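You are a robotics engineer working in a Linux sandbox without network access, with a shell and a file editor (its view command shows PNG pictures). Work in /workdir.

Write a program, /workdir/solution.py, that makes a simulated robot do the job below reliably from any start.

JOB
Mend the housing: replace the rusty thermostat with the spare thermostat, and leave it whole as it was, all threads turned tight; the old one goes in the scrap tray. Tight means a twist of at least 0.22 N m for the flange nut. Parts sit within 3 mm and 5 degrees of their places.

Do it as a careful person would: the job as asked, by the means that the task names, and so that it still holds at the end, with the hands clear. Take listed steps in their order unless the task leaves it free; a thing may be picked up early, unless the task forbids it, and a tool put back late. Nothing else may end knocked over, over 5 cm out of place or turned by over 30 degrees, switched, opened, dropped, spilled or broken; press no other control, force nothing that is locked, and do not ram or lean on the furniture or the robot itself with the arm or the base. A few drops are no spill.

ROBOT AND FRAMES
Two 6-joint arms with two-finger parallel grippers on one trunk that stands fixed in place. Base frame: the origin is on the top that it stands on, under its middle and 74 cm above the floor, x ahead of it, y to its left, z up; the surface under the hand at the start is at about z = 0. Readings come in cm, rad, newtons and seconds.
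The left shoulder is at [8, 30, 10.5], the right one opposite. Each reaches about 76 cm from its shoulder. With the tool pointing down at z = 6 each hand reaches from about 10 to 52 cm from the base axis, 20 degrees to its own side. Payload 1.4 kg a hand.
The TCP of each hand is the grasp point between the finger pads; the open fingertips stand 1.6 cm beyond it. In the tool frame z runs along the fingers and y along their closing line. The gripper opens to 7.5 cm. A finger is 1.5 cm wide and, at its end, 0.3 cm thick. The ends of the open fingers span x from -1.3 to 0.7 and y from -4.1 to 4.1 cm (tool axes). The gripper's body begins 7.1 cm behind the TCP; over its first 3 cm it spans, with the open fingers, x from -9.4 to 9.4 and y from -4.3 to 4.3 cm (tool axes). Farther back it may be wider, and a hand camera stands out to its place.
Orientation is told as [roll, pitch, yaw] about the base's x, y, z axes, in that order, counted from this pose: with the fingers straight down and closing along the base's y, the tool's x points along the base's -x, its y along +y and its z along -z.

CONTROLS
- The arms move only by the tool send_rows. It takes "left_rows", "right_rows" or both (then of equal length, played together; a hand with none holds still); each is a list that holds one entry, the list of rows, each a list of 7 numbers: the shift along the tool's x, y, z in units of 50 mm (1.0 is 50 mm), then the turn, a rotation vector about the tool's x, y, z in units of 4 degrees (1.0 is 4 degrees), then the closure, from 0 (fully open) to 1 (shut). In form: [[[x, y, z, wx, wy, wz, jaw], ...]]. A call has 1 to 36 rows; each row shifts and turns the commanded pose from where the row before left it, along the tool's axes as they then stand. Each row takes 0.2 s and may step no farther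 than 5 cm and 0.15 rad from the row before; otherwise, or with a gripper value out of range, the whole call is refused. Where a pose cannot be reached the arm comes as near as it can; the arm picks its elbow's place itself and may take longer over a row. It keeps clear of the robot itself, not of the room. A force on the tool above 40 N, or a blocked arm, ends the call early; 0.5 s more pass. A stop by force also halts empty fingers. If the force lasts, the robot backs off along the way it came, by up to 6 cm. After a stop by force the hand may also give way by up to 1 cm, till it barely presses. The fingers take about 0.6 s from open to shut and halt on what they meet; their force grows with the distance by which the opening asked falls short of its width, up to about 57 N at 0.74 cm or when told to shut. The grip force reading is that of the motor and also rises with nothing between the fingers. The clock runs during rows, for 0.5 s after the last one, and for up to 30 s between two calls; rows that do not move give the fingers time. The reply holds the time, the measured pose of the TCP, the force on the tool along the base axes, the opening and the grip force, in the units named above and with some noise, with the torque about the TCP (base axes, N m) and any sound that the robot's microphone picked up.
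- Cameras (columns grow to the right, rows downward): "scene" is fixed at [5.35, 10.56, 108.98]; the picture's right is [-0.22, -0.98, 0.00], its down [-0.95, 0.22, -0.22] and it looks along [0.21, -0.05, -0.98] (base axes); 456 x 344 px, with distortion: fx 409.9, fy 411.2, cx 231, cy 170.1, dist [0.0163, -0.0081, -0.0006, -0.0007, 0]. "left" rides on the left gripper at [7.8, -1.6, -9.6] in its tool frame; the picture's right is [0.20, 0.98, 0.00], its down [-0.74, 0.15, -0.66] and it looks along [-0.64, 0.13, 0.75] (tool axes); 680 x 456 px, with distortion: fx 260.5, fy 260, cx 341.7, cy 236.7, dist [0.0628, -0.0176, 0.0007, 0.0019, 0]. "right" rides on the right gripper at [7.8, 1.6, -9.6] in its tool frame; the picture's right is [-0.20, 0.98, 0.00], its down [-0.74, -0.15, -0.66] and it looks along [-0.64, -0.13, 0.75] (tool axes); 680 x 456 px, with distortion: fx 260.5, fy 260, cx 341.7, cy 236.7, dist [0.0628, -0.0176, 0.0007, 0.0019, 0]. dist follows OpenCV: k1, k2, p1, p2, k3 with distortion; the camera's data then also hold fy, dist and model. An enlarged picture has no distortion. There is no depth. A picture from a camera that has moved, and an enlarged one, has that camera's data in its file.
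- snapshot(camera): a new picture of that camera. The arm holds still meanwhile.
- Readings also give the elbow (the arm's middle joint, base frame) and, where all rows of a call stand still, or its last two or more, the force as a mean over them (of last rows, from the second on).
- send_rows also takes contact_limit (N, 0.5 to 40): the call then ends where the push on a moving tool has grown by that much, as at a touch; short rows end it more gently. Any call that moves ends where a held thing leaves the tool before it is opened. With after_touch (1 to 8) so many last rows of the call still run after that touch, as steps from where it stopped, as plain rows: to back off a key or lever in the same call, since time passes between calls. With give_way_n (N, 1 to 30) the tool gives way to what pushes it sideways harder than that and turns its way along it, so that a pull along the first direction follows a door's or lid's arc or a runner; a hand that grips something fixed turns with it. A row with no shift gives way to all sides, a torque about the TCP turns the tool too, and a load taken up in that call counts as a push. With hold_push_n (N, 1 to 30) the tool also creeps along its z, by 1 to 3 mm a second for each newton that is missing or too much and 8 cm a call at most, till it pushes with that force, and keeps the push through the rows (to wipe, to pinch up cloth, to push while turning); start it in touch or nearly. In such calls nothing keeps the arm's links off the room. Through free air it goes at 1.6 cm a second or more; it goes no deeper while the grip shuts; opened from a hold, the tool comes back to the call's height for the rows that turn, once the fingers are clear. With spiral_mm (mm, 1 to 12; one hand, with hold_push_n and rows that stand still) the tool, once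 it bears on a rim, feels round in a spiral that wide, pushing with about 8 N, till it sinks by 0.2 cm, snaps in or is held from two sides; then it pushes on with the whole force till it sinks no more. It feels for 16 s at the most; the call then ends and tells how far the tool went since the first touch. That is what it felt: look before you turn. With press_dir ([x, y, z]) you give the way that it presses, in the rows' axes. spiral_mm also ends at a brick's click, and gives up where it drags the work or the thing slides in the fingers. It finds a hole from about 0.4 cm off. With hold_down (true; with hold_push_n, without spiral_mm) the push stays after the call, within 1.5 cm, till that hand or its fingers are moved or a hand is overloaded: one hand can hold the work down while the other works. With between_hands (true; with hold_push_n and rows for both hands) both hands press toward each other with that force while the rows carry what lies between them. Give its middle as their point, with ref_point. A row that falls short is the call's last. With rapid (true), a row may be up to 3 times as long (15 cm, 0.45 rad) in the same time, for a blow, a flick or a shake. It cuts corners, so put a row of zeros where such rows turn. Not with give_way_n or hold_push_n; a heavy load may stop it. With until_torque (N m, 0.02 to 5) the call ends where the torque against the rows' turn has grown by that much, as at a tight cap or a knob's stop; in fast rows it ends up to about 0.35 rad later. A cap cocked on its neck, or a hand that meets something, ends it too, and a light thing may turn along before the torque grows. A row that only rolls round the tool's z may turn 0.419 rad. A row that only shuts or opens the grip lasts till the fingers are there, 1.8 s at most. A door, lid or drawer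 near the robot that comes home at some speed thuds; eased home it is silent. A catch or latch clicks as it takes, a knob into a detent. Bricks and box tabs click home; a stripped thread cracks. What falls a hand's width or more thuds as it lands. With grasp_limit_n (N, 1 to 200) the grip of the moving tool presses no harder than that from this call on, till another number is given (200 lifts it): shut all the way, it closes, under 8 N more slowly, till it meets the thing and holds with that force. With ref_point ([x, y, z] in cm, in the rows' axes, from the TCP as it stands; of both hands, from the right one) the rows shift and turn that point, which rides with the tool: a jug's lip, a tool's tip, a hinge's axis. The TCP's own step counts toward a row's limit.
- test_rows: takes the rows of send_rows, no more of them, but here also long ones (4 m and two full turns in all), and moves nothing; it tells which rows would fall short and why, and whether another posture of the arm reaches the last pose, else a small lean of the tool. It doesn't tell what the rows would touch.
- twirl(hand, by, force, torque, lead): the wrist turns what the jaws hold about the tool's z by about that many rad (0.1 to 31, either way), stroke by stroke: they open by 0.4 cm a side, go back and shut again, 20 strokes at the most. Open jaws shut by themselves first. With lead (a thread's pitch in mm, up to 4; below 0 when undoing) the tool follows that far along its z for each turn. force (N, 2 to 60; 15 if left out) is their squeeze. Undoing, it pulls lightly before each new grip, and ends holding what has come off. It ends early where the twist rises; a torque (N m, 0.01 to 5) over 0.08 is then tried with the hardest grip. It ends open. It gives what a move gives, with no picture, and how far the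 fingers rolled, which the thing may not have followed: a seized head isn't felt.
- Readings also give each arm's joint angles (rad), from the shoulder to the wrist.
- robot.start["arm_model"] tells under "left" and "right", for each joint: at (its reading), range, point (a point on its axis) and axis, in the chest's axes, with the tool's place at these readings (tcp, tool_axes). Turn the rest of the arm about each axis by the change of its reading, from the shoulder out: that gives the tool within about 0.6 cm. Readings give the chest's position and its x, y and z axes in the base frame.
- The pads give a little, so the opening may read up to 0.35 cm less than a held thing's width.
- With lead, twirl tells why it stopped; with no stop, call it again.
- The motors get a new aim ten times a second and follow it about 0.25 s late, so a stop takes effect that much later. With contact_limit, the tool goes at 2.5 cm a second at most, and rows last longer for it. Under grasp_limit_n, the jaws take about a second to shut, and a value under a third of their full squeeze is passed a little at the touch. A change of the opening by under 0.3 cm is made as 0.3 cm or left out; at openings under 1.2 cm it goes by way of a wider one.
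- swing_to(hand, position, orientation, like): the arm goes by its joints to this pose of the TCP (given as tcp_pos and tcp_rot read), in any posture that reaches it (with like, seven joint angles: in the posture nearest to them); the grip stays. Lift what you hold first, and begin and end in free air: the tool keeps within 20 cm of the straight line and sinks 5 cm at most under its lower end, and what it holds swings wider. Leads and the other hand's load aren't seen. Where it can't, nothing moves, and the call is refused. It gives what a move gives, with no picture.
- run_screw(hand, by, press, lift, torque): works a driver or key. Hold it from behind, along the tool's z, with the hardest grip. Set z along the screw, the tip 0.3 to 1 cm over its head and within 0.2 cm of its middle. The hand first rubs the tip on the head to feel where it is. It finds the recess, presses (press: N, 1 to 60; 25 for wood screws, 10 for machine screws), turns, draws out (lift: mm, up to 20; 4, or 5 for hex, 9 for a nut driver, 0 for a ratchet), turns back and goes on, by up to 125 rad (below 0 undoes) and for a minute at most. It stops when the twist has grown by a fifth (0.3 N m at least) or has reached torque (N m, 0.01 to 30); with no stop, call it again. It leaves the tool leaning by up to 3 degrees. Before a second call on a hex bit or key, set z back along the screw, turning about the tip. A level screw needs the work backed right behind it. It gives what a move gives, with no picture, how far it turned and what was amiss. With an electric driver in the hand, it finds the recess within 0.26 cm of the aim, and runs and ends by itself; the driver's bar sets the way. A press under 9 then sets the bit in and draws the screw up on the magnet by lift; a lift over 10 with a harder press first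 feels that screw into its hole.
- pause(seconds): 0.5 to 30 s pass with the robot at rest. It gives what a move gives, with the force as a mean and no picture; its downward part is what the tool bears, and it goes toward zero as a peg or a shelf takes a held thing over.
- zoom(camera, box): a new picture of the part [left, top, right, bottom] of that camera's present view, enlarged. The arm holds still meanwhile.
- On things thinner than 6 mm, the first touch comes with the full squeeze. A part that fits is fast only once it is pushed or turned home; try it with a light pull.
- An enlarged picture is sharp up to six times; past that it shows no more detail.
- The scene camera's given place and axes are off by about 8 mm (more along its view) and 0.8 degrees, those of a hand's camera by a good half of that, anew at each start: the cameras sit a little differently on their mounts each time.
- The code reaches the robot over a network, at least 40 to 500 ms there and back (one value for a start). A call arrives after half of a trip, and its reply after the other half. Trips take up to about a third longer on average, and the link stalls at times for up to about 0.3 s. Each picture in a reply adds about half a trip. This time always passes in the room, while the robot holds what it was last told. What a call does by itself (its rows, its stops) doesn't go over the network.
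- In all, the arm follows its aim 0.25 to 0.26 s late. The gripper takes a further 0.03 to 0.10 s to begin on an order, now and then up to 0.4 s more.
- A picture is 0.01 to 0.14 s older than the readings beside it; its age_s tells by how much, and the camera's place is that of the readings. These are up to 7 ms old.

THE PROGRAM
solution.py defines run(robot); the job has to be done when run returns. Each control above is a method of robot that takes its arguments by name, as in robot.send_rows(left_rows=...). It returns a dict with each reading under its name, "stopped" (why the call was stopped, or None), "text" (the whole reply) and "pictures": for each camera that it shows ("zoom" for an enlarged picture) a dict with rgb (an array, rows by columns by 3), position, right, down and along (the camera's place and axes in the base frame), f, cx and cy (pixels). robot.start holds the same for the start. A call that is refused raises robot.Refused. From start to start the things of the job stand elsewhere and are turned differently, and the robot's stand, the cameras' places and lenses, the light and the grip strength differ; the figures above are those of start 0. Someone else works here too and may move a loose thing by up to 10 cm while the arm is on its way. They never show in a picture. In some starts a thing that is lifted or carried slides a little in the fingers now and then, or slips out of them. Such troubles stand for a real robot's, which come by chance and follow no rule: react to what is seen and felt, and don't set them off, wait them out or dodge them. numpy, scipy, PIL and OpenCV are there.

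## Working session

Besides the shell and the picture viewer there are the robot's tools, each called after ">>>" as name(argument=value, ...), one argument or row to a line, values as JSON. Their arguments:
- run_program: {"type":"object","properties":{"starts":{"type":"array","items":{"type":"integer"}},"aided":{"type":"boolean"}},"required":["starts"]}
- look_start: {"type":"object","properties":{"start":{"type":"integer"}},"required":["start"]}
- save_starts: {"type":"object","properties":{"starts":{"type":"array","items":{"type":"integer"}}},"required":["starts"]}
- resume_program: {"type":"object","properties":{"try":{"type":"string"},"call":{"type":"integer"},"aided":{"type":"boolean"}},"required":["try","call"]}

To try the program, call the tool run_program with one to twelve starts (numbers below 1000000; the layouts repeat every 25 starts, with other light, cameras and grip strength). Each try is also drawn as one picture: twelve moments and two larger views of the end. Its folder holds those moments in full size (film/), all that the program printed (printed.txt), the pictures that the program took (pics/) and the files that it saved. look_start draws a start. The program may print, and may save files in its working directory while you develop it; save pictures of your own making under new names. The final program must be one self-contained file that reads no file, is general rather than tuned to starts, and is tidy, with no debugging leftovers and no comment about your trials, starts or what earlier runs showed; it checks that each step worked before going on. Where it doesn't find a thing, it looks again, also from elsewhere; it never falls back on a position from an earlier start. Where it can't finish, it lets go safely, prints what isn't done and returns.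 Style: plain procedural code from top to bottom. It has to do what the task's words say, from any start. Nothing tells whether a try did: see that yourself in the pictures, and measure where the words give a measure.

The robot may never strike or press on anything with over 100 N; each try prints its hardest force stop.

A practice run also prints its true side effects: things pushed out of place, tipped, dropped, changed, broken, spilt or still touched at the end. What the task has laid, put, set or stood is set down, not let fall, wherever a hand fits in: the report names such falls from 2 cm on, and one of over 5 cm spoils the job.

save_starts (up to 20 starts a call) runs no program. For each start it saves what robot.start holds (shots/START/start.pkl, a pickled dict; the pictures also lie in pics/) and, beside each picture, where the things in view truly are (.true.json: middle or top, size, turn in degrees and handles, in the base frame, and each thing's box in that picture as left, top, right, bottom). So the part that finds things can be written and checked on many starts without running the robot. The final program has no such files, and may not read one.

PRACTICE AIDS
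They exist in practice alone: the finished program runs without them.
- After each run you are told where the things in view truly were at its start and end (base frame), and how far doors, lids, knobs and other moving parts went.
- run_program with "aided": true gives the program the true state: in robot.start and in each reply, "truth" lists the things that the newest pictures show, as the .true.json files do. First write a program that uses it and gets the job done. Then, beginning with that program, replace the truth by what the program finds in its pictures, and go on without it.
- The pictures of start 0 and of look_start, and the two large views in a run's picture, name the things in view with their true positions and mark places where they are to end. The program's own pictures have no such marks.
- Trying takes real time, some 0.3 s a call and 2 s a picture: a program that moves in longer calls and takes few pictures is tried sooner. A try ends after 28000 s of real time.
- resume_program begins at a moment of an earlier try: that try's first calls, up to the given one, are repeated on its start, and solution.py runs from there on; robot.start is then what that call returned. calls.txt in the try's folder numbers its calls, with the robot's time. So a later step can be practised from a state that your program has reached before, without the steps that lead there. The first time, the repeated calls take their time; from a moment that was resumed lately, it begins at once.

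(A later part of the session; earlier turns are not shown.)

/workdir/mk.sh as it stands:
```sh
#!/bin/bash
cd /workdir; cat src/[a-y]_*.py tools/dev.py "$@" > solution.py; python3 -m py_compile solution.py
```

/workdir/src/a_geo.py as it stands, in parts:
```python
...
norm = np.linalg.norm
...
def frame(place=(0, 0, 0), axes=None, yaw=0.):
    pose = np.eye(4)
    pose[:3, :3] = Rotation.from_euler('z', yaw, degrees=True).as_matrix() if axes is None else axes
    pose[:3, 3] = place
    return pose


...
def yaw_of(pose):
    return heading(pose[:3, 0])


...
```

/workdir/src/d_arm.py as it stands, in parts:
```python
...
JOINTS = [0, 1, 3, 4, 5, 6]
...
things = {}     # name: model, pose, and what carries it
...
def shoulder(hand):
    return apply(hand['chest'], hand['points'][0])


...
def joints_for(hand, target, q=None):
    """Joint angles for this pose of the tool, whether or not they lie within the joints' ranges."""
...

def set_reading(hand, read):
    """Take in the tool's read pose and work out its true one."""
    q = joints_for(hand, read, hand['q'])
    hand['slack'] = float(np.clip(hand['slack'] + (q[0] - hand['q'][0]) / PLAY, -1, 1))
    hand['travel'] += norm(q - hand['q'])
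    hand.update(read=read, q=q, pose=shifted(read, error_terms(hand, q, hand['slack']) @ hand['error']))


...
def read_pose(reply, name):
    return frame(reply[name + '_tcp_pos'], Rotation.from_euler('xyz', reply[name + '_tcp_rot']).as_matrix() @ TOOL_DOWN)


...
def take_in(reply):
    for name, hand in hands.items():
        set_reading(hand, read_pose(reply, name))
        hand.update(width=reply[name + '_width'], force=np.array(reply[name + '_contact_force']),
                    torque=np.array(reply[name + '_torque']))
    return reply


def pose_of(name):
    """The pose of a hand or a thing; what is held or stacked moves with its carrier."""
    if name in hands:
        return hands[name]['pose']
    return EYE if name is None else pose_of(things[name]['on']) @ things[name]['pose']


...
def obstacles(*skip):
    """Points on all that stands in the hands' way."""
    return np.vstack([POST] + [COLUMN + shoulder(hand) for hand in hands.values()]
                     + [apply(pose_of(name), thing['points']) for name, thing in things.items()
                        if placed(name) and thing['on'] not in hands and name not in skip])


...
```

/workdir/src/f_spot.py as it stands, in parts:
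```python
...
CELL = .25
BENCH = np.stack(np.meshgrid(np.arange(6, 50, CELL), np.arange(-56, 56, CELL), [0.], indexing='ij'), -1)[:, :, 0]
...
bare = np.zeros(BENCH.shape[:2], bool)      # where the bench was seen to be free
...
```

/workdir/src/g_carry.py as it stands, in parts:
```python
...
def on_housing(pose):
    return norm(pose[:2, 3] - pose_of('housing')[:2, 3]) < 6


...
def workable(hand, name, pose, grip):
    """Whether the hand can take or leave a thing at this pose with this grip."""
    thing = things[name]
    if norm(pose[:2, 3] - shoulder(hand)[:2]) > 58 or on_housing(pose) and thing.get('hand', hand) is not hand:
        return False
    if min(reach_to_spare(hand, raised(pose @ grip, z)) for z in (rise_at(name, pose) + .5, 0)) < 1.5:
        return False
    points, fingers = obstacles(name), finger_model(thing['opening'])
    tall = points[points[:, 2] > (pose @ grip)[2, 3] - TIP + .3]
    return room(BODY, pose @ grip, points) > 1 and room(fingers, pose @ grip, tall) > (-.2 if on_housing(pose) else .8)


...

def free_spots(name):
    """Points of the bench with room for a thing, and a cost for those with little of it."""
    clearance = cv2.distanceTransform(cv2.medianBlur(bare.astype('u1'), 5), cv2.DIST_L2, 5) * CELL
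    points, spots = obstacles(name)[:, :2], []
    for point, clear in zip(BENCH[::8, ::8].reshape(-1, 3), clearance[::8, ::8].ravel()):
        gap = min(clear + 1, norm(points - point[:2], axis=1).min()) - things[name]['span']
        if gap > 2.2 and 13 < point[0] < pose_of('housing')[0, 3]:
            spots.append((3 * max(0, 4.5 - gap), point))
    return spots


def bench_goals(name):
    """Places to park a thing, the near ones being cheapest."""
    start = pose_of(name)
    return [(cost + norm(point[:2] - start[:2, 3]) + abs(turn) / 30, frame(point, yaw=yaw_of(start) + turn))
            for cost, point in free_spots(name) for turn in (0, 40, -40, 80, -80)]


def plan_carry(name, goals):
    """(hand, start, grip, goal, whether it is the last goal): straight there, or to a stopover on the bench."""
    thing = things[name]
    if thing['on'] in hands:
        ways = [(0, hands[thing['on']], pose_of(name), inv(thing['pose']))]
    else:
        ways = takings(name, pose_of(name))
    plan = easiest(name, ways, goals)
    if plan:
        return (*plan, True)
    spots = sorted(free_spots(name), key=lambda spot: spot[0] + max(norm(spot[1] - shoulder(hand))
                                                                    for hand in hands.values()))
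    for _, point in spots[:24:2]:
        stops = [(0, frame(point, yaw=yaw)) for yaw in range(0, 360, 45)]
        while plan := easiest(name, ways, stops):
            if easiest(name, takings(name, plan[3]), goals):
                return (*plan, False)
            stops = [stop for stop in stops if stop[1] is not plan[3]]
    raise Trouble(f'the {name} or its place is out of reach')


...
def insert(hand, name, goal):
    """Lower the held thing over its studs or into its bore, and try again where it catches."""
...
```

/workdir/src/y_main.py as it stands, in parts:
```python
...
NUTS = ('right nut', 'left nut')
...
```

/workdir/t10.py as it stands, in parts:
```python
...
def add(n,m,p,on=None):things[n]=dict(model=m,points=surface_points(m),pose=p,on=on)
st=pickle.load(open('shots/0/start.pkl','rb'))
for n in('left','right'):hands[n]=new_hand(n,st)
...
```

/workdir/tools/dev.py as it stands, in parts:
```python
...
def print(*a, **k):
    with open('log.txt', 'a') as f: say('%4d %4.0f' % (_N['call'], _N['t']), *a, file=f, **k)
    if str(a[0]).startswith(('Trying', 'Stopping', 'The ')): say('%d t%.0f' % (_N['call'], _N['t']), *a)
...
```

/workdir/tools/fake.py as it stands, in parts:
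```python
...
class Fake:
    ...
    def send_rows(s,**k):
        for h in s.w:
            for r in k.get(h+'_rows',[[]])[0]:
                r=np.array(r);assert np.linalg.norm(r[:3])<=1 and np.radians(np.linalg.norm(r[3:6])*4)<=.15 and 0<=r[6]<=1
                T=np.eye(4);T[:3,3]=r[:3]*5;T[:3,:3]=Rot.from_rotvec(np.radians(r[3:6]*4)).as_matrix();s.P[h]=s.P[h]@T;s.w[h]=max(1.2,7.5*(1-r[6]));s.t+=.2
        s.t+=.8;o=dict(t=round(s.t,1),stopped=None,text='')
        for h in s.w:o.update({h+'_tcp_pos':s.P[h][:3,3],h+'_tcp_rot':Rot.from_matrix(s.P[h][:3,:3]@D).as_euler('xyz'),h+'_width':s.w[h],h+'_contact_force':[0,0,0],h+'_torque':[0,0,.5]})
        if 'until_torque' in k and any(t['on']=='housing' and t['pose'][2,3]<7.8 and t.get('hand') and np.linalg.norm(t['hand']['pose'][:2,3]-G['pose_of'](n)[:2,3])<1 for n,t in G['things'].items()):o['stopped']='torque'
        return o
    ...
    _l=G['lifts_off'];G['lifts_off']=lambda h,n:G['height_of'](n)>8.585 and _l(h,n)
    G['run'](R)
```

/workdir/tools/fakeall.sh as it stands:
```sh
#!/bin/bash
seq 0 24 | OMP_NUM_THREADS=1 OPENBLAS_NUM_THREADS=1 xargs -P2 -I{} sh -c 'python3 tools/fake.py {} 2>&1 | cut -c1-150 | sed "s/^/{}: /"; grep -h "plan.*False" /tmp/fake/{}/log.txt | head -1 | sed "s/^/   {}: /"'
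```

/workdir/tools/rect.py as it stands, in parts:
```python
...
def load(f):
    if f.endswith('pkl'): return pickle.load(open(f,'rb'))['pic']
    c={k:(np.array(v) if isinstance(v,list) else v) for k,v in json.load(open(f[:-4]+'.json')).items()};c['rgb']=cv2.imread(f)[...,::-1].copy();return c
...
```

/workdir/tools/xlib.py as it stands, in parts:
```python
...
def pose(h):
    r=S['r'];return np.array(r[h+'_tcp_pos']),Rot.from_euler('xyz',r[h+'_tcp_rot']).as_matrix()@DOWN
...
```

```bash
cd /workdir && python3 - <<'E'
s=open('src/g_carry.py').read()
s=s.replace("""    if norm(pose[:2, 3] - shoulder(hand)[:2]) > 58 or on_housing(pose) and thing.get('hand', hand) is not hand:
        return False
""","""    if 'hand' in thing and on_housing(pose):
        return hand is thing['hand']
    if norm(pose[:2, 3] - shoulder(hand)[:2]) > 58:
        return False
""")
open('src/g_carry.py','w').write(s)
s=open('tools/fake.py').read()
s=s.replace("    G['run'](R)","    G['press_down']=lambda h,t:G['move'](h,t,.1)\n    G['run'](R)")
open('tools/fake.py','w').write(s)
E
./mk.sh; for n in 4 13 19 24; do echo $n; done | OMP_NUM_THREADS=1 xargs -P2 -I{} python3 tools/fake.py {} | cut -c1-120; for n in 4 13 19 24; do echo == $n; grep -E "plan|Error|Trying" /tmp/fake/$n/log.txt | head -14; done; grep -A22 "plan spare" /tmp/fake/4/log.txt | head -24
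```

```text
641 t669 Stopping: the elbow or its place is out of reach. Not done: take off the elbow; lay the gasket on its rest; put
582 t640 Trying again: the fingers don't get round the spare thermostat
621 t681 Trying again: the fingers don't get round the spare thermostat
660 t721 Trying again: the fingers don't get round the spare thermostat
699 t762 Trying again: the fingers don't get round the spare thermostat
738 t803 Trying again: the fingers don't get round the spare thermostat
777 t843 Trying again: the fingers don't get round the spare thermostat
777 t843 Stopping: it went wrong too often. Not done: fit the spare thermostat; fit the gasket; fit the elbow; fit and t
777 t843 The right hand stays where it is: the right hand has no clear way.
887 t1073 The thermostat is replaced and both nuts are tight.
401 t477 Stopping: the elbow or its place is out of reach. Not done: take off the elbow; lay the gasket on its rest; put
== 4
 214  253 plan right nut right tool [ 0.08 -4.31 11.18] yaw -41.0 tilt 0.8 goal [ 32. -28.   0.] -1 True 0.0s
 386  463 plan left nut right tool [-0.06  4.66 11.48] yaw 120.7 tilt 0.8 goal [32. -4.  0.] 41 True 0.0s
 415  488 plan elbow right tool [0.   0.   9.65] yaw 0.0 tilt 0.0 goal [ 20. -24.   0.] -40 True 0.2s
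 435  506 plan elbow right tool [-0.    0.01 12.37] yaw -0.2 tilt 0.2 goal [ 20. -24.   0.] -40 True 0.0s
 464  531 plan gasket right tool [4.5  0.   7.95] yaw 0.0 tilt 0.0 goal [ 26.  -36.    1.2] 0 True 0.5s
 484  548 plan gasket right tool [ 4.5   0.01 10.98] yaw -0.2 tilt 0.2 goal [ 26.  -36.    1.2] 0 True 0.0s
 511  573 plan old thermostat right tool [0.   0.28 8.82] yaw 90.0 tilt 10.0 goal [29.7 17.6  0.4] -175 True 2.3s
 537  597 plan old thermostat right tool [ 0.01  0.28 12.71] yaw 90.1 tilt 9.9 goal [29.7 17.6  0.4] -175 True 0.2s
 552  613 plan spare thermostat right tool [-10.5    2.8    5.25] yaw -68.0 tilt 0.0 goal [ 34.   -16.     3.47] 90 True 0.2s
 582  640 Trying again: the fingers don't get round the spare thermostat
 584  643 plan spare thermostat right tool [-10.5    2.8    5.25] yaw -68.0 tilt 0.0 goal [ 34.   -16.     3.47] 90 True 0.2s
 621  681 Trying again: the fingers don't get round the spare thermostat
 623  683 plan spare thermostat right tool [-10.5    2.8    5.25] yaw -68.0 tilt 0.0 goal [ 34.   -16.     3.47] 90 True 0.2s
 660  721 Trying again: the fingers don't get round the spare thermostat
== 13
 442  435 plan right nut right tool [ 0.12 -4.37 11.26] yaw -39.8 tilt 0.3 goal [ 28. -30.   0.] 0 True 0.0s
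 624  654 plan left nut right tool [-0.07  4.64 11.44] yaw 120.7 tilt 0.8 goal [ 18. -12.   0.] 81 True 0.0s
== 19
 214  253 plan right nut right tool [ 0.06 -4.27 11.12] yaw -21.0 tilt 0.8 goal [ 22. -14.   0.] 19 True 0.0s
 394  471 plan left nut right tool [-0.04  4.27 11.62] yaw 158.3 tilt 0.8 goal [22. -4.  0.] 78 True 0.0s
 411  487 plan elbow right tool [0.   0.   9.65] yaw 0.0 tilt 0.0 goal [ 32. -38.   0.] 0 True 0.1s
 426  502 plan elbow right tool [-0.01 -0.05 12.1 ] yaw 0.6 tilt 0.6 goal [ 32. -38.   0.] 0 True 0.0s
 441  518 plan gasket right tool [4.22 0.   8.05] yaw 0.0 tilt 10.0 goal [ 26.  -26.    1.2] 0 True 0.4s
 461  536 plan gasket right tool [ 4.22  0.01 10.83] yaw -0.1 tilt 9.8 goal [ 26.  -26.    1.2] 0 True 0.0s
 488  561 plan old thermostat left tool [0.   0.55 8.86] yaw -90.0 tilt 20.0 goal [31.  25.   0.4] -16 True 0.2s
 509  583 plan old thermostat left tool [-0.07  0.49 12.53] yaw -90.2 tilt 19.9 goal [31.  25.   0.4] -16 True 0.0s
 524  600 plan spare thermostat right tool [-14.7   10.7    5.25] yaw 87.0 tilt 0.0 goal [34.   -6.    3.47] 90 True 0.2s
 548  625 plan spare thermostat right tool [-14.68  10.72   6.44] yaw 87.2 tilt 0.2 goal [34.   -6.    3.47] 90 True 0.0s
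 567  645 plan gasket right tool [ -3.87 -19.99   2.41] yaw -0.3 tilt 9.7 goal [34.  -6.   6.6] 0 True 0.1s
 590  668 plan gasket right tool [ -3.82 -20.     3.56] yaw -0.1 tilt 9.9 goal [34.  -6.   6.6] 0 True 0.0s
 609  687 plan elbow right tool [ -2.09 -31.96   2.5 ] yaw -0.0 tilt 0.3 goal [34.  -6.   6.9] 0 True 0.0s
 632  710 plan elbow right tool [ -2.04 -31.96   3.65] yaw -0.2 tilt 0.1 goal [34.  -6.   6.9] 0 True 0.0s
== 24
 214  253 plan right nut right tool [ 0.08 -4.33 11.19] yaw -51.0 tilt 0.8 goal [ 32. -34.   0.] -11 True 0.0s
 384  461 plan left nut right tool [-0.04  4.65 11.45] yaw 120.7 tilt 0.8 goal [ 22. -20.   0.] 81 True 0.0s
 552  613 plan spare thermostat right tool [-10.5    2.8    5.25] yaw -68.0 tilt 0.0 goal [ 34.   -16.     3.47] 90 True 0.2s
 552  613 CHECK pick
 555  622 travel r [-10.47   2.78   7.76] yaw -68.1 tilt 0.3 F [0 0 0] T [0.  0.  0.5] w 2.4000000000000004
 557  622   meas spare thermostat True f0 m0.00 [0. 0. 0.] [0. 0. 0.] -> [-10.5   2.8   0. ] yaw -68.0 tilt 0.0
 564  628 move r [-10.38   2.75   6.5 ] yaw -69.7 tilt 0.4 F [0 0 0] T [0.  0.  0.5] w 2.4000000000000004
 566  628   meas spare thermostat True f0 m0.00 [0. 0. 0.] [0. 0. 0.] -> [-10.5   2.8   0. ] yaw -68.0 tilt 0.0
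 573  634 move r [-10.47   2.86   5.03] yaw -69.6 tilt 0.4 F [0 0 0] T [0.  0.  0.5] w 2.4000000000000004
 575  634   meas spare thermostat True f0 m0.00 [0. 0. 0.] [0. 0. 0.] -> [-10.5   2.8   0. ] yaw -68.0 tilt 0.0
 582  640 move r [-10.29   2.82   5.47] yaw -69.6 tilt 0.4 F [0 0 0] T [0.  0.  0.5] w 2.4000000000000004
 582  640 Trying again: the fingers don't get round the spare thermostat
 584  643 plan spare thermostat right tool [-10.5    2.8    5.25] yaw -68.0 tilt 0.0 goal [ 34.   -16.     3.47] 90 True 0.2s
 584  643 CHECK pick
 594  663 travel r [-10.32   2.81   7.99] yaw -69.6 tilt 0.4 F [0 0 0] T [0.  0.  0.5] w 2.4000000000000004
 596  663   meas spare thermostat True f0 m0.00 [0. 0. 0.] [0. 0. 0.] -> [-10.5   2.8   0. ] yaw -68.0 tilt 0.0
 603  669 move r [-10.47   2.88   6.53] yaw -69.6 tilt 0.4 F [0 0 0] T [0.  0.  0.5] w 2.4000000000000004
 605  669   meas spare thermostat True f0 m0.00 [0. 0. 0.] [0. 0. 0.] -> [-10.5   2.8   0. ] yaw -68.0 tilt 0.0
 612  675 move r [-10.4    2.76   5.  ] yaw -69.6 tilt 0.4 F [0 0 0] T [0.  0.  0.5] w 2.4000000000000004
 614  675   meas spare thermostat True f0 m0.00 [0. 0. 0.] [0. 0. 0.] -> [-10.5   2.8   0. ] yaw -68.0 tilt 0.0
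 621  681 move r [-10.37   2.94   5.5 ] yaw -69.6 tilt 0.4 F [0 0 0] T [0.  0.  0.5] w 2.4000000000000004
 621  681 Trying again: the fingers don't get round the spare thermostat
 623  683 plan spare thermostat right tool [-10.5    2.8    5.25] yaw -68.0 tilt 0.0 goal [ 34.   -16.     3.47] 90 True 0.2s
 623  683 CHECK pick
 633  704 travel r [-10.39   2.92   8.02] yaw -69.6 tilt 0.4 F [0 0 0] T [0.  0.  0.5] w 2.4000000000000004
 635  704   meas spare thermostat True f0 m0.00 [0. 0. 0.] [0. 0. 0.] -> [-10.5   2.8   0. ] yaw -68.0 tilt 0.0
```

```bash
cd /workdir && python3 - <<'E'
s=open('src/g_carry.py').read()
a=s.index('def free_spots(');b=s.index('def plan_carry')
s=s[:a]+'''def free_spots(name):
    """Points of the bench with room for a thing and the fingers, and a cost for those with little of it."""
    clearance = cv2.distanceTransform(cv2.medianBlur(bare.astype('u1'), 5), cv2.DIST_L2, 5) * CELL
    points, spots = obstacles(name)[:, :2], []
    for point, clear in zip(BENCH[::6, ::6].reshape(-1, 3), clearance[::6, ::6].ravel()):
        gap = min(clear, norm(points - point[:2], axis=1).min()) - max(things[name]['span'] + 1.2, 4.2)
        if gap > 0 and 13 < point[0] < pose_of('housing')[0, 3]:
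            spots.append((3 * max(0, 2.5 - gap), point))
    return spots


def bench_goals(name):
    """Places to park a thing, the near ones being cheapest. The nuts leave the best place to the elbow."""
    start = pose_of(name)
    kept = sorted(bench_goals('elbow'), key=lambda goal: goal[0])[:1] if name in NUTS else []
    return [(cost + norm(point[:2] - start[:2, 3]) + abs(turn) / 30, frame(point, yaw=yaw_of(start) + turn))
            for cost, point in free_spots(name) for turn in (0, 40, -40, 80, -80)
            if all(norm(point - place[:3, 3]) > things['elbow']['span'] + 4.5 for _, place in kept)]


'''+s[b:]
s=s.replace("spots[:24:2]","spots[:48:4]")
open('src/g_carry.py','w').write(s)
s=open('src/d_arm.py').read()
s=s.replace('''def set_reading(hand, read):
    """Take in the tool's read pose and work out its true one."""
    q = joints_for(hand, read, hand['q'])''','''def set_reading(hand, read, q=None):
    """Take in the tool's read pose and work out its true one."""
    q = joints_for(hand, read, hand['q'] if q is None else q)''')
s=s.replace("set_reading(hand, read_pose(reply, name))","set_reading(hand, read_pose(reply, name), np.array(reply[name + '_joint angles'])[JOINTS])")
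open('src/d_arm.py','w').write(s)
s=open('tools/fake.py').read()
s=s.replace("h+'_torque':[0,0,.5]}","h+'_torque':[0,0,.5],h+'_joint angles':np.insert(G['joints_for'](G['hands'][h],s.P[h]),2,0)}")
s=s.replace("    G['run'](R)","    G['LAG']*=0\n    G['run'](R)")
open('tools/fake.py','w').write(s)
import pickle;print(list(pickle.load(open('shots/0/start.pkl','rb')).keys()))
E
./mk.sh; time tools/fakeall.sh
```

```text
['stopped', 'text', 't', 'left_tcp_pos', 'left_tcp_rot', 'left_contact_force', 'left_torque', 'left_width', 'left_grasp_force', 'left_joint angles', 'left_elbow', 'right_tcp_pos', 'right_tcp_rot', 'right_contact_force', 'right_torque', 'right_width', 'right_grasp_force', 'right_joint angles', 'right_elbow', 'chest position', 'chest axes', 'pictures', 'arm_model']
1: 801 t1018 The thermostat is replaced and both nuts are tight.
0: 799 t1015 The thermostat is replaced and both nuts are tight.
2: 807 t1027 The thermostat is replaced and both nuts are tight.
3: 795 t1020 The thermostat is replaced and both nuts are tight.
4: 798 t1024 The thermostat is replaced and both nuts are tight.
5: 799 t1017 The thermostat is replaced and both nuts are tight.
6: 801 t1022 The thermostat is replaced and both nuts are tight.
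7: 798 t1046 The thermostat is replaced and both nuts are tight.
8: 803 t1023 The thermostat is replaced and both nuts are tight.
9: 794 t1016 The thermostat is replaced and both nuts are tight.
10: 794 t1014 The thermostat is replaced and both nuts are tight.
11: 802 t1023 The thermostat is replaced and both nuts are tight.
13: 384 t463 Stopping: the elbow or its place is out of reach. Not done: take off the elbow; lay the gasket on its rest; put the old thermostat in the tra
12: 800 t1014 The thermostat is replaced and both nuts are tight.
15: 807 t1038 The thermostat is replaced and both nuts are tight.
14: 799 t1016 The thermostat is replaced and both nuts are tight.
17: 799 t1017 The thermostat is replaced and both nuts are tight.
16: 797 t1019 The thermostat is replaced and both nuts are tight.
18: 811 t1036 The thermostat is replaced and both nuts are tight.
19: 804 t1030 The thermostat is replaced and both nuts are tight.
20: 798 t1015 The thermostat is replaced and both nuts are tight.
21: 805 t1024 The thermostat is replaced and both nuts are tight.
22: 811 t1037 The thermostat is replaced and both nuts are tight.
23: 797 t1039 The thermostat is replaced and both nuts are tight.
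24: 797 t1020 The thermostat is replaced and both nuts are tight.
real	4m51.199s
user	9m15.800s
sys	0m2.180s
```

```bash
cd /workdir && sed -i "s/13 < point\[0\] < pose_of('housing')\[0, 3\]:/13 < point[0] < 33.5:/" src/g_carry.py && ./mk.sh && python3 tools/fake.py 13 | cut -c1-200; grep plan /tmp/fake/13/log.txt | cut -c1-150 | sed -n '1,4p'
```

```text
792 t1016 The thermostat is replaced and both nuts are tight.
 208  248 plan right nut right tool [ 0.2  -4.54 11.25] yaw -40.3 tilt 0.0 goal [33. -2.  0.] -40 True 0.1s
 372  453 plan left nut right tool [-0.01  4.36 11.24] yaw 119.7 tilt 0.0 goal [ 18. -11.   0.] 80 True 0.0s
 384  464 plan elbow right tool [0.   0.   9.65] yaw 0.0 tilt 0.0 goal [ 33.  -33.5   0. ] 0 True 0.2s
 398  478 plan elbow right tool [-0.05  0.08 12.2 ] yaw 0.2 tilt 0.0 goal [ 33.  -33.5   0. ] 0 True 0.0s
```

>>> run_program(
  starts=[100,102,104,107,109,113,115,119],
)

```text
start 100: the program ran to its end; ended at 632 s after 433 calls; force stops 0; side effects: th outlet is still touched; picture: runs/022_start100/film.png
truly, at the start (base frame, cm): spare thermostat middle [15.3, -3.8, 2.5], turned 83.0 degrees; green gasket middle [34.0, -11.0, 6.8], turned -90.0 degrees; outlet elbow middle [35.1, -11.0, 10.9], turned -90.0 degrees; scrap top [26.8, 20.5, 0.4], turned -83.0 degrees; gasket rest middle [26.0, -31.0, 0.6], turned -90.0 degrees; scrap tray middle [26.8, 20.5, 1.1], turned -83.0 degrees; bench spanner middle [41.5, 13.3, 1.4], turned -112.0 degrees; spanner rest middle [41.5, 13.3, 0.6], turned -112.0 degrees; leaflet middle [62.8, -19.5, 13.3], turned -100.0 degrees; thermostat holder middle [29.0, 7.0, 1.7], turned -90.0 degrees
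truly, at the end (base frame, cm): spare thermostat middle [15.3, -3.8, 2.5], turned 83.0 degrees; green gasket middle [28.8, -52.3, 7.8], turned -90.0 degrees; outlet elbow middle [29.9, -52.4, 11.9], turned -90.0 degrees; rusty thermostat middle [34.0, -11.0, 6.0], turned -90.0 degrees; scrap top [26.8, 20.5, 0.4], turned -83.0 degrees; scrap tray middle [26.8, 20.5, 1.1], turned -83.0 degrees; gasket rest middle [26.0, -31.0, 0.6], turned -90.0 degrees; bench spanner middle [41.5, 13.3, 1.4], turned -112.0 degrees; spanner rest middle [41.5, 13.3, 0.6], turned -112.0 degrees; thermostat holder middle [29.0, 7.0, 1.7], turned -90.0 degrees
414 t602 Trying again: the place for the elbow is taken
420 t609 Trying again: the place for the elbow is taken
425 t621 Trying again: the place for the elbow is taken
430 t627 Trying again: the place for the elbow is taken
432 t630 Stopping: the elbow or its place is out of reach. Not done: take off the elbow; lay the gasket on its rest; put the old thermostat in the tray; fit the spare thermostat; fit the gasket; fit the elbow; fit and tighten the left nut; fit and tighten the right nut; check that the left nut is still tight.
432 t630 The right hand stays where it is: the elbow or its place is out of reach.

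start 102: the program ran to its end; ended at 655 s after 427 calls; force stops 0; side effects: th outlet is still touched; picture: runs/022_start102/film.png
truly, at the start (base frame, cm): spare thermostat middle [31.8, -0.8, 2.5], turned -5.0 degrees; green gasket middle [34.0, -11.0, 6.8], turned -90.0 degrees; outlet elbow middle [35.1, -11.0, 10.9], turned -90.0 degrees; flange nut middle [34.0, -6.7, 8.2], turned -90.0 degrees; flange nut middle [34.0, -15.3, 8.2], turned -90.0 degrees; scrap top [27.9, 21.6, 0.4], turned -123.0 degrees; scrap tray middle [27.9, 21.6, 1.1], turned -123.0 degrees; gasket rest middle [26.0, -31.0, 0.6], turned -90.0 degrees; spanner rest middle [40.9, 14.2, 0.6], turned -78.0 degrees; bench spanner middle [40.9, 14.2, 1.4], turned -78.0 degrees; leaflet middle [62.0, -18.9, 13.3], turned -79.0 degrees; thermostat holder middle [29.0, 7.0, 1.7], turned -90.0 degrees
truly, at the end (base frame, cm): spare thermostat middle [31.8, -0.8, 2.5], turned -5.0 degrees; green gasket middle [32.4, -55.4, 8.0], turned -90.0 degrees; outlet elbow middle [33.5, -55.5, 12.1], turned -90.0 degrees; flange nut middle [21.0, 0.0, 0.4], turned -71.0 degrees; flange nut middle [20.8, -20.7, 0.4], turned -24.0 degrees; rusty thermostat middle [34.0, -11.0, 6.0], turned -90.0 degrees; scrap tray middle [27.9, 21.6, 1.1], turned -123.0 degrees; gasket rest middle [26.0, -31.0, 0.6], turned -90.0 degrees; spanner rest middle [40.9, 14.2, 0.6], turned -78.0 degrees; bench spanner middle [40.9, 14.2, 1.4], turned -78.0 degrees; thermostat holder middle [29.0, 7.0, 1.7], turned -90.0 degrees
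408 t624 Trying again: the place for the elbow is taken
414 t631 Trying again: the place for the elbow is taken
419 t644 Trying again: the place for the elbow is taken
424 t650 Trying again: the place for the elbow is taken
426 t653 Stopping: the elbow or its place is out of reach. Not done: take off the elbow; lay the gasket on its rest; put the old thermostat in the tray; fit the spare thermostat; fit the gasket; fit the elbow; fit and tighten the left nut; fit and tighten the right nut; check that the left nut is still tight.
426 t653 The right hand stays where it is: the elbow or its place is out of reach.

start 104: the program ran to its end; ended at 713 s after 552 calls; force stops 0; side effects: none; picture: runs/022_start104/film.png
truly, at the start (base frame, cm): spare thermostat middle [23.5, -13.2, 2.5], turned -68.0 degrees; green gasket middle [34.0, -16.0, 6.8], turned -90.0 degrees; outlet elbow middle [35.1, -16.0, 10.9], turned -90.0 degrees; flange nut middle [34.0, -20.3, 8.2], turned -90.0 degrees; scrap tray middle [29.7, 17.6, 1.1], turned -75.0 degrees; gasket rest middle [26.0, -36.0, 0.6], turned -90.0 degrees; spanner rest middle [41.6, 13.0, 0.6], turned -84.0 degrees; bench spanner middle [41.6, 13.0, 1.4], turned -84.0 degrees; leaflet middle [64.8, -26.0, 13.3], turned -75.0 degrees; thermostat holder middle [29.0, 2.0, 1.7], turned -90.0 degrees
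truly, at the end (base frame, cm): spare thermostat middle [23.5, -13.2, 2.5], turned -68.0 degrees; green gasket middle [25.8, -48.8, 0.2], turned -83.0 degrees; outlet elbow middle [20.5, -24.4, 4.0], turned -130.0 degrees; flange nut middle [21.2, -4.3, 0.4], turned -69.0 degrees; flange nut middle [33.0, -29.6, 0.4], turned -32.0 degrees; rusty thermostat middle [34.0, -16.0, 6.0], turned -90.0 degrees; scrap top [29.7, 17.6, 0.4], turned -75.0 degrees; gasket rest middle [26.0, -36.0, 0.6], turned -90.0 degrees; scrap tray middle [29.7, 17.6, 1.1], turned -75.0 degrees; spanner rest middle [41.6, 13.0, 0.6], turned -84.0 degrees; bench spanner middle [41.6, 13.0, 1.4], turned -84.0 degrees; leaflet middle [64.8, -26.0, 13.3], turned -75.0 degrees; thermostat holder middle [29.0, 2.0, 1.7], turned -90.0 degrees
424 t580 Trying again: the right hand was stopped: stopped in row 1 (right hand): the held thing left the tool; the commanded pose is now the measured one
450 t610 Trying again: the gasket rest isn't where it was
469 t628 Trying again: the gasket rest isn't where it was
488 t646 Trying again: the gasket rest isn't where it was
507 t664 Trying again: the gasket rest isn't where it was
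526 t683 Trying again: the gasket rest isn't where it was
526 t683 Stopping: it went wrong too often. Not done: lay the gasket on its rest; put the old thermostat in the tray; fit the spare thermostat; fit the gasket; fit the elbow; fit and tighten the left nut; fit and tighten the right nut; check that the left nut is still tight.

start 107: the program ran to its end; ended at 708 s after 428 calls; force stops 0; side effects: th outlet is still touched; picture: runs/022_start107/film.png
truly, at the start (base frame, cm): spare thermostat middle [14.6, 2.5, 2.5], turned -112.0 degrees; green gasket middle [29.0, -11.0, 6.8], turned -90.0 degrees; outlet elbow middle [30.1, -11.0, 10.9], turned -90.0 degrees; flange nut middle [29.0, -6.7, 8.2], turned -90.0 degrees; flange nut middle [29.0, -15.3, 8.2], turned -90.0 degrees; scrap top [25.4, 23.4, 0.4], turned -96.0 degrees; bench spanner middle [36.9, 16.6, 1.4], turned -99.0 degrees; spanner rest middle [36.9, 16.6, 0.6], turned -99.0 degrees; scrap tray middle [25.4, 23.4, 1.1], turned -96.0 degrees; gasket rest middle [21.0, -31.0, 0.6], turned -90.0 degrees; leaflet middle [54.9, -9.1, 13.3], turned -94.0 degrees; thermostat holder middle [24.0, 7.0, 1.7], turned -90.0 degrees
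truly, at the end (base frame, cm): spare thermostat middle [14.6, 2.5, 2.5], turned -112.0 degrees; green gasket middle [33.1, -52.9, 7.6], turned -90.0 degrees; outlet elbow middle [34.2, -52.9, 11.8], turned -90.0 degrees; flange nut middle [32.8, 3.8, 0.4], turned -30.0 degrees; flange nut middle [31.2, -25.8, 0.4], turned -20.0 degrees; rusty thermostat middle [29.0, -11.0, 6.0], turned -90.0 degrees; scrap top [25.4, 23.4, 0.4], turned -96.0 degrees; scrap tray middle [25.4, 23.4, 1.1], turned -96.0 degrees; gasket rest middle [21.0, -31.0, 0.6], turned -90.0 degrees; bench spanner middle [36.9, 16.6, 1.4], turned -99.0 degrees; spanner rest middle [36.9, 16.6, 0.6], turned -99.0 degrees; thermostat holder middle [24.0, 7.0, 1.7], turned -90.0 degrees
415 t684 Trying again: the place for the elbow is taken
420 t695 Trying again: the place for the elbow is taken
425 t702 Trying again: the place for the elbow is taken
427 t705 Stopping: the elbow or its place is out of reach. Not done: take off the elbow; lay the gasket on its rest; put the old thermostat in the tray; fit the spare thermostat; fit the gasket; fit the elbow; fit and tighten the left nut; fit and tighten the right nut; check that the left nut is still tight.
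427 t705 The right hand stays where it is: the elbow or its place is out of reach.

start 109: the program ran to its end; ended at 824 s after 656 calls; force stops 0; side effects: none; picture: runs/022_start109/film.png
truly, at the start (base frame, cm): spare thermostat middle [38.0, -3.6, 2.5], turned 50.0 degrees; green gasket middle [34.0, -21.0, 6.8], turned -90.0 degrees; outlet elbow middle [35.1, -21.0, 10.9], turned -90.0 degrees; flange nut middle [34.0, -16.7, 8.2], turned -90.0 degrees; flange nut middle [34.0, -25.3, 8.2], turned -90.0 degrees; scrap tray middle [27.8, 16.6, 1.1], turned -119.0 degrees; gasket rest middle [26.0, -41.0, 0.6], turned -90.0 degrees; leaflet middle [62.3, -30.2, 13.3], turned -106.0 degrees; spanner rest middle [47.9, 3.9, 0.6], turned -69.0 degrees; bench spanner middle [47.9, 3.9, 1.4], turned -69.0 degrees; thermostat holder middle [29.0, -3.0, 1.7], turned -90.0 degrees
truly, at the end (base frame, cm): spare thermostat middle [34.0, -21.0, 6.0], turned 90.0 degrees; green gasket middle [20.9, -11.9, 0.2], turned -49.0 degrees; outlet elbow middle [21.6, -11.2, 4.3], turned -49.0 degrees; flange nut middle [32.5, -34.7, 0.4], turned -42.0 degrees; rusty thermostat middle [27.9, 16.9, 2.9], turned 121.0 degrees; scrap top [27.8, 16.6, 0.4], turned -119.0 degrees; gasket rest middle [26.0, -41.0, 0.6], turned -90.0 degrees; scrap tray middle [27.8, 16.6, 1.1], turned -119.0 degrees; leaflet middle [62.3, -30.2, 13.3], turned -106.0 degrees; thermostat holder middle [29.0, -3.0, 1.7], turned -90.0 degrees; spanner rest middle [47.9, 3.9, 0.6], turned -69.0 degrees; bench spanner middle [47.9, 3.9, 1.4], turned -69.0 degrees
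416 t550 Trying again: the right hand was stopped: stopped in row 1 (right hand): the held thing left the tool; the commanded pose is now the measured one
596 t751 Trying again: the left nut isn't where it was
654 t819 Stopping: the left nut can't be found. Not done: fit and tighten the left nut; fit and tighten the right nut; check that the left nut is still tight.

start 113: the program ran to its end; ended at 916 s after 647 calls; force stops 0; side effects: none; picture: runs/022_start113/film.png
truly, at the start (base frame, cm): spare thermostat middle [19.7, -20.1, 2.5], turned 65.0 degrees; green gasket middle [29.0, -16.0, 6.8], turned -90.0 degrees; outlet elbow middle [30.1, -16.0, 10.9], turned -90.0 degrees; flange nut middle [29.0, -11.7, 8.2], turned -90.0 degrees; flange nut middle [29.0, -20.3, 8.2], turned -90.0 degrees; scrap top [22.5, 21.0, 0.4], turned -120.0 degrees; spanner rest middle [35.6, 13.2, 0.6], turned -76.0 degrees; bench spanner middle [35.6, 13.2, 1.4], turned -76.0 degrees; scrap tray middle [22.5, 21.0, 1.1], turned -120.0 degrees; gasket rest middle [21.0, -36.0, 0.6], turned -90.0 degrees; leaflet middle [52.2, -4.4, 13.3], turned -85.0 degrees; thermostat holder middle [24.0, 2.0, 1.7], turned -90.0 degrees
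truly, at the end (base frame, cm): spare thermostat middle [29.0, -15.9, 6.0], turned 91.0 degrees; green gasket middle [33.0, -0.5, 0.2], turned -91.0 degrees; outlet elbow middle [34.0, -0.7, 4.3], turned -91.0 degrees; flange nut middle [29.9, -30.5, 0.4], turned -29.0 degrees; rusty thermostat middle [21.6, 19.4, 2.9], turned -119.0 degrees; scrap top [22.5, 21.0, 0.4], turned -120.0 degrees; gasket rest middle [21.0, -36.0, 0.6], turned -90.0 degrees; scrap tray middle [22.5, 21.0, 1.1], turned -120.0 degrees; spanner rest middle [35.6, 13.2, 0.6], turned -76.0 degrees; bench spanner middle [35.6, 13.2, 1.4], turned -76.0 degrees; thermostat holder middle [24.0, 2.0, 1.7], turned -90.0 degrees; leaflet middle [52.2, -4.4, 13.3], turned -85.0 degrees
585 t827 Trying again: the left nut isn't where it was
645 t911 Stopping: the left nut can't be found. Not done: fit and tighten the left nut; fit and tighten the right nut; check that the left nut is still tight.

start 115: the program ran to its end; ended at 1048 s after 883 calls; force stops 0; side effects: none; picture: runs/022_start115/film.png
truly, at the start (base frame, cm): spare thermostat middle [20.9, -5.8, 2.5], turned -22.0 degrees; green gasket middle [34.0, -1.0, 6.8], turned -90.0 degrees; outlet elbow middle [35.1, -1.0, 10.9], turned -90.0 degrees; flange nut middle [34.0, 3.3, 8.2], turned -90.0 degrees; flange nut middle [34.0, -5.3, 8.2], turned -90.0 degrees; scrap top [30.6, 37.4, 0.4], turned -110.0 degrees; bench spanner middle [44.5, 25.3, 1.4], turned -97.0 degrees; spanner rest middle [44.5, 25.3, 0.6], turned -97.0 degrees; scrap tray middle [30.6, 37.4, 1.1], turned -110.0 degrees; thermostat holder middle [29.0, 17.0, 1.7], turned -90.0 degrees; gasket rest middle [26.0, -21.0,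 0.6], turned -90.0 degrees; leaflet middle [66.2, 5.7, 13.3], turned -94.0 degrees
truly, at the end (base frame, cm): spare thermostat middle [34.0, -0.9, 6.0], turned 91.0 degrees; green gasket middle [19.6, 17.4, 0.2], turned -158.0 degrees; outlet elbow middle [20.1, 16.1, 4.3], turned -161.0 degrees; flange nut middle [33.4, -15.5, 0.4], turned -2.0 degrees; rusty thermostat middle [30.5, 37.3, 2.9], turned 11.0 degrees; scrap top [30.6, 37.4, 0.4], turned -110.0 degrees; scrap tray middle [30.6, 37.4, 1.1], turned -110.0 degrees; gasket rest middle [26.0, -21.0, 0.6], turned -90.0 degrees; thermostat holder middle [29.0, 17.0, 1.7], turned -90.0 degrees; bench spanner middle [44.5, 25.3, 1.4], turned -97.0 degrees; spanner rest middle [44.5, 25.3, 0.6], turned -97.0 degrees
162 t193 Trying again: the right hand was stopped: stopped in row 8 (right hand): the held thing left the tool; the commanded pose is now the measured one
174 t206 Trying again: the fingers don't get round the right nut
822 t973 Trying again: the left nut isn't where it was
881 t1044 Stopping: the left nut can't be found. Not done: fit and tighten the left nut; fit and tighten the right nut; check that the left nut is still tight.

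start 119: the program ran to its end; ended at 1673 s after 1145 calls; force stops 0; side effects: none; picture: runs/022_start119/film.png
truly, at the start (base frame, cm): spare thermostat middle [19.3, 4.7, 2.5], turned 87.0 degrees; green gasket middle [34.0, -6.0, 6.8], turned -90.0 degrees; outlet elbow middle [35.1, -6.0, 10.9], turned -90.0 degrees; flange nut middle [34.0, -1.7, 8.2], turned -90.0 degrees; flange nut middle [34.0, -10.3, 8.2], turned -90.0 degrees; scrap top [31.0, 25.0, 0.4], turned -96.0 degrees; scrap tray middle [31.0, 25.0, 1.1], turned -96.0 degrees; bench spanner middle [43.1, 19.5, 1.4], turned -101.0 degrees; spanner rest middle [43.1, 19.5, 0.6], turned -101.0 degrees; gasket rest middle [26.0, -26.0, 0.6], turned -90.0 degrees; thermostat holder middle [29.0, 12.0, 1.7], turned -90.0 degrees; leaflet middle [62.8, -14.5, 13.3], turned -75.0 degrees
truly, at the end (base frame, cm): green gasket middle [34.0, -6.0, 6.8], turned -90.0 degrees; outlet elbow middle [35.1, -5.9, 10.9], turned -91.0 degrees; flange nut middle [34.0, -1.7, 8.2], turned 26.0 degrees; flange nut middle [34.0, -10.3, 8.2], turned -41.0 degrees; rusty thermostat middle [31.1, 24.9, 2.9], turned -17.0 degrees; scrap top [31.0, 25.0, 0.4], turned -96.0 degrees; scrap tray middle [31.0, 25.0, 1.1], turned -96.0 degrees; gasket rest middle [26.0, -26.0, 0.6], turned -90.0 degrees; bench spanner middle [43.1, 19.5, 1.4], turned -101.0 degrees; spanner rest middle [43.1, 19.5, 0.6], turned -101.0 degrees; thermostat holder middle [29.0, 12.0, 1.7], turned -90.0 degrees; leaflet middle [62.8, -14.5, 13.3], turned -75.0 degrees
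422 t601 Trying again: the right hand was stopped: stopped in row 1 (right hand): the held thing left the tool; the commanded pose is now the measured one
612 t824 Trying again: the right hand was stopped: stopped in row 9 (right hand): the held thing left the tool; the commanded pose is now the measured one
661 t879 Trying again: the elbow isn't where it was
707 t933 Trying again: the right hand was stopped: stopped in row 5 (right hand): the held thing left the tool; the commanded pose is now the measured one
1143 t1665 The thermostat is replaced and both nuts are tight.
```

```bash
cd /workdir; for n in 100 104; do echo == $n; awk '/STEP bring \(.elbow/{p=1} p' runs/022_start$n/log.txt | head -$((n==100?26:62)) | cut -c1-190; done
```

```text
== 100
 394  576 CHECK STEP bring ('elbow',)
 394  576 plan elbow right tool [-0.   -0.    9.65] yaw -0.0 tilt 0.0 goal [ 19.5 -15.5   0. ] 6 True 0.3s
 394  576 CHECK pick
 397  585 travel r [-0.02 -0.09 12.11] yaw 0.0 tilt 0.0 F [-6.4 -2.  -2.7] T [-0.04 -0.05 -0.04] w 6.38
 398  585   loc right True f64 m0.76 [-0.06  0.1   0.14] [0.3 0.  0. ]
 399  585   meas elbow True f65 m0.77 [0.   0.01 0.02] [ 0.   0.2 -0. ] -> [0.   0.01 6.92] yaw -0.0 tilt 0.2
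 400  587 move r [ 0.03  0.01 11.22] yaw 0.1 tilt 0.2 F [-3.3 -1.8 -1.2] T [ 0.04  0.   -0.05] w 6.38
 401  587   loc right True f66 m0.78 [-0.04  0.03  0.02] [ 0.1  0.1 -0. ]
 402  587   meas elbow True f67 m0.80 [-0.01 -0.    0.01] [-0.  0. -0.] -> [-0.01  0.01  6.94] yaw -0.0 tilt 0.2
 403  590 move r [0.05 0.07 9.68] yaw -0.1 tilt 0.3 F [-2.8 -1.6 -0.2] T [-0.03  0.05  0.03] w 6.38
 404  590   loc right True f68 m0.82 [-0.01 -0.01  0.  ] [-0.  0. -0.]
 405  590   meas elbow True f69 m0.86 [-0.01 -0.01  0.01] [-0. -0. -0.] -> [-0.03  0.    6.95] yaw -0.1 tilt 0.2
 406  592 move r [-0.04  0.01  9.74] yaw -0.1 tilt 0.4 F [-4.2 -2.2 -1.7] T [ 0.04 -0.06  0.01] w 6.38
 409  597 move r [ 0.06  0.01 12.25] yaw -0.3 tilt 0.7 F [-7.1 -2.6 -5.4] T [ 0.08 -0.07 -0.02] w 5.33
 410  597   meas elbow True f70 m0.81 [0.   0.04 0.04] [ 0.  -0.1 -0.1] -> [0.01 0.02 9.48] yaw -0.4 tilt 0.9
 410  597 pick r [ 0.08  0.03 12.29] yaw -0.3 tilt 0.9 F [-7.1 -2.6 -5.4] T [ 0.08 -0.07 -0.02] w 5.33
 410  597 plan elbow right tool [ 0.08  0.03 12.29] yaw -0.3 tilt 0.9 goal [ 19.5 -15.5   0. ] 6 True 0.0s
 410  597 CHECK set_down
 412  602 travel r [-14.81  -4.4    8.17] yaw -0.3 tilt 0.2 F [ 0.2 -2.2 -2.4] T [0.07 0.05 0.02] w 5.33
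 413  602   loc right True f71 m0.81 [0.11 0.06 0.06] [ 0.3 -0.2 -0.1]
 414  602 Trying again: the place for the elbow is taken
 415  602   meas elbow True f72 m0.85 [-0. -0. -0.] [-0. -0. -0.] -> [-14.73  -4.36   5.42] yaw -0.5 tilt 0.6
 416  605 plan elbow right tool [-14.71  -4.34  11.19] yaw -0.3 tilt 0.2 goal [13.5  7.   0. ] 6 True 0.0s
 416  605 CHECK set_down
 418  609 travel r [-18.25  18.6    7.98] yaw -0.2 tilt 0.2 F [ 0.9  1.8 -1. ] T [0.01 0.03 0.01] w 5.33
 419  609   loc right True f73 m0.85 [-0.02  0.05 -0.01] [-0.1 -0.2  0.1]
== 104
 388  540 CHECK STEP bring ('elbow',)
 388  540 plan elbow right tool [0.   0.   9.65] yaw 0.0 tilt 0.0 goal [ 19.5 -24.5   0. ] -40 True 0.3s
 388  540 CHECK pick
 391  549 travel r [-0.03 -0.04 12.12] yaw -0.0 tilt 0.3 F [ 0.8 -0.2 -0.1] T [-0.04 -0.01 -0.01] w 6.4
 392  549   loc right True f62 m0.77 [ 0.06 -0.05  0.02] [-0.1 -0.1  0. ]
 393  549   meas elbow True f63 m0.80 [-0.02  0.    0.02] [ 0.1  0.2 -0. ] -> [-0.02  0.    6.92] yaw -0.0 tilt 0.2
 397  553 move r [ 0.03  0.   11.25] yaw 0.1 tilt 0.1 F [ 1.3 -0.2 -0.9] T [-0.01  0.    0.02] w 6.4
 398  553   loc right True f64 m0.81 [ 0.04  0.03 -0.05] [0.1 0.1 0. ]
 399  553   meas elbow True f65 m0.83 [-0.04 -0.01  0.03] [-0. -0.  0.] -> [-0.06 -0.01  6.95] yaw 0.0 tilt 0.2
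 400  556 move r [-0.12  0.01  9.74] yaw 0.0 tilt 0.2 F [-0.4 -1.1  0.6] T [0.02 0.04 0.01] w 6.4
 401  556   loc right True f66 m0.82 [-0.07  0.01  0.03] [-0.   0.2  0.1]
 402  556   meas elbow True f67 m0.88 [ 0.01 -0.   -0.  ] [ 0.  -0.1 -0. ] -> [-0.04 -0.01  6.95] yaw -0.0 tilt 0.1
 405  559 move r [-0.08 -0.03  9.65] yaw -0.0 tilt 0.4 F [ 0.9  0.8 -0.1] T [-0.08  0.03 -0.03] w 6.4
 408  564 move r [ 0.01  0.04 12.21] yaw -0.0 tilt 0.5 F [6.1 3.  0.1] T [-0.07  0.07  0.1 ] w 5.33
 409  564   meas elbow True f68 m0.89 [-0.02 -0.04  0.02] [ 0.2 -0.2  0.1] -> [0.07 0.04 9.52] yaw 0.3 tilt 1.0
 409  564 pick r [-0.    0.02 12.21] yaw 0.0 tilt 0.8 F [6.1 3.  0.1] T [-0.07  0.07  0.1 ] w 5.33
 409  564 plan elbow right tool [-0.    0.02 12.21] yaw 0.0 tilt 0.8 goal [ 19.5 -24.5   0. ] -40 True 0.1s
 409  564 CHECK set_down
 411  568 travel r [-14.45  -7.72   7.98] yaw -39.6 tilt 0.5 F [ 0.3 -0.1 -1.5] T [0.01 0.06 0.05] w 5.33
 412  568   loc right True f69 m0.54 [ 0.15  0.01 -0.04] [-0.1 -0.  -0.2]
 414  568   meas elbow True f70 m0.86 [-0.   -0.   -0.01] [ 0.   0.1 -0.1] -> [-14.27  -7.76   5.25] yaw -39.7 tilt 0.5
 415  571 move r [-14.38  -7.77   3.98] yaw -40.0 tilt 0.3 F [-0.4  0.4 -0.6] T [ 0.01  0.05 -0.01] w 5.33
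 416  571   meas elbow True f71 m0.86 [ 0.04  0.03 -0.03] [ 0.   0.2 -0.1] -> [-14.31  -7.78   1.25] yaw -39.9 tilt 0.4
 417  572 move r [-14.43  -7.78   3.35] yaw -40.0 tilt 0.4 F [-0.8  1.1 -0.7] T [-0.02  0.05 -0.02] w 5.33
 419  575 press_down r [-14.45  -7.79   2.72] yaw -39.8 tilt 0.3 F [ 0.3 -0.1  0.7] T [-0.06  0.14  0.05] w 5.33
 421  578 let_go r [-14.24  -7.71   5.07] yaw -40.0 tilt 0.5 F [-0.7 -0.1 -1. ] T [ 0.   -0.08 -0.03] w 6.43
 422  578   loc right True f72 m0.61 [-0.02 -0.02  0.05] [-0.1  0.2  0.1]
 423  578   meas elbow True f73 m0.83 [-0.08 -0.06  0.07] [-0.1  0.3 -0.1] -> [-14.49  -7.9    0.1 ] yaw -39.7 tilt 0.4
 423  578 set_down r [-14.25  -7.73   5.12] yaw -39.9 tilt 0.6 F [-0.7 -0.1 -1. ] T [ 0.   -0.08 -0.03] w 6.43
 423  578 CHECK STEP bring ('gasket',)
 423  578 plan gasket right tool [4.5  0.   7.95] yaw 0.0 tilt 0.0 goal [ 26.02 -36.94   0.86] 0 True 0.7s
 423  578 CHECK pick
 424  580 STOP stopped in row 1 (right hand): the held thing left the tool; the commanded pose is now the measured one []
 424  580 Trying again: the right hand was stopped: stopped in row 1 (right hand): the held thing left the tool; the commanded pose is now the measured one
 426  583 plan gasket right tool [4.5  0.   7.95] yaw 0.0 tilt 0.0 goal [ 26.02 -36.94   0.86] 0 True 0.7s
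 426  583 CHECK pick
 430  590 travel r [ 4.52 -0.03 10.48] yaw -0.1 tilt 0.5 F [0.9 0.5 0.8] T [0.01 0.02 0.01] w 3.43
 431  590   loc right False f74 m0.36 [-0.02  0.16 -0.11] [0.2 0.1 0.2]
 432  590   meas gasket False f75 m0.32 [0. 0. 0.] [0. 0. 0.] -> [0.  0.  6.6] yaw -0.0 tilt 0.0
 435  594 move r [4.57 0.   9.39] yaw -0.2 tilt 0.1 F [ 2.6  1.  -0.7] T [ 0.03  0.02 -0.01] w 3.43
 436  594   loc right False f76 m0.35 [-0.01 -0.02 -0.02] [-0.   0.1  0. ]
 437  594   meas gasket False f77 m0.34 [0. 0. 0.] [0. 0. 0.] -> [0.  0.  6.6] yaw -0.0 tilt 0.0
 440  598 move r [ 4.53 -0.03  7.9 ] yaw 0.0 tilt 0.0 F [ 0.2 -0.1 -1.4] T [-0.01  0.03  0.  ] w 3.43
 441  598   loc right False f78 m0.33 [ 0.01  0.01 -0.02] [ 0.  -0.   0.1]
 442  598   meas gasket False f79 m0.37 [0. 0. 0.] [0. 0. 0.] -> [0.  0.  6.6] yaw -0.0 tilt 0.0
 443  600 move r [ 4.53 -0.03  7.92] yaw 0.0 tilt 0.1 F [ 0.1  0.5 -1. ] T [-0.01 -0.01  0.02] w 3.43
 445  604 move r [ 4.65  0.11 10.62] yaw -0.1 tilt 0.5 F [-2.2 -1.6 -1.7] T [ 0.04 -0.05  0.01] w 1.99
 446  604   meas gasket False f80 m0.28 [ 0.02  0.01 -0.01] [ 0. -0.  0.] -> [0.11 0.08 9.21] yaw 0.0 tilt 0.7
 447  604   meas gasket True f81 m0.78 [-0.22  0.05  1.35] [-13.3  -9.6  -1.9] -> [-0.11  0.13 10.57] yaw -0.7 tilt 16.4
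 447  604 pick r [ 4.68  0.13 10.62] yaw -0.1 tilt 0.9 F [-2.2 -1.6 -1.7] T [ 0.04 -0.05  0.01] w 1.99
 447  604 plan gasket right tool [ 4.68  0.13 10.62] yaw -0.1 tilt 0.9 goal [ 26.02 -36.94   0.86] 0 True 0.0s
 447  604 CHECK set_down
 449  610 travel r [ -3.13 -19.98   4.56] yaw 2.2 tilt 15.6 F [-1.5  0.8  0.2] T [-0.01 -0.05 -0.04] w 1.99
 450  610   meas gasket rest False f82 m0.00 [0. 0. 0.] [0. 0. 0.] -> [ -7.84 -20.2   -0.34] yaw -0.2 tilt 0.8
 450  610 Trying again: the gasket rest isn't where it was
 451  610   meas gasket True f83 m0.82 [ 0.01 -0.02 -0.01] [0.2 0.1 0.1] -> [ -7.86 -20.18   5.31] yaw -0.4 tilt 1.2
 454  616 travel r [ -8.9  -19.86  16.94] yaw -19.4 tilt 4.2 F [ 0.6 -0.3 -0.9] T [ 0.   -0.04 -0.01] w 1.99
 455  616   loc right True f84 m0.88 [ 0.04  0.09 -0.02] [ 0. -0. -0.]
 458  619 travel r [ -8.01 -11.32  16.91] yaw -45.5 tilt 4.1 F [-4.1 -1.4 -1.9] T [-0.03 -0.02  0.06] w 1.99
 459  619   loc right True f85 m0.93 [ 0.03  0.01 -0.02] [-0.2  0.1  0. ]
 462  624 travel r [-13.5  -27.17  16.97] yaw 7.0 tilt 4.0 F [-2.1  1.4 -1.1] T [-0.05 -0.02  0.  ] w 1.99
 463  624   loc right True f86 m0.88 [ 0.04  0.01 -0.08] [ 0.1 -0.   0. ]
```

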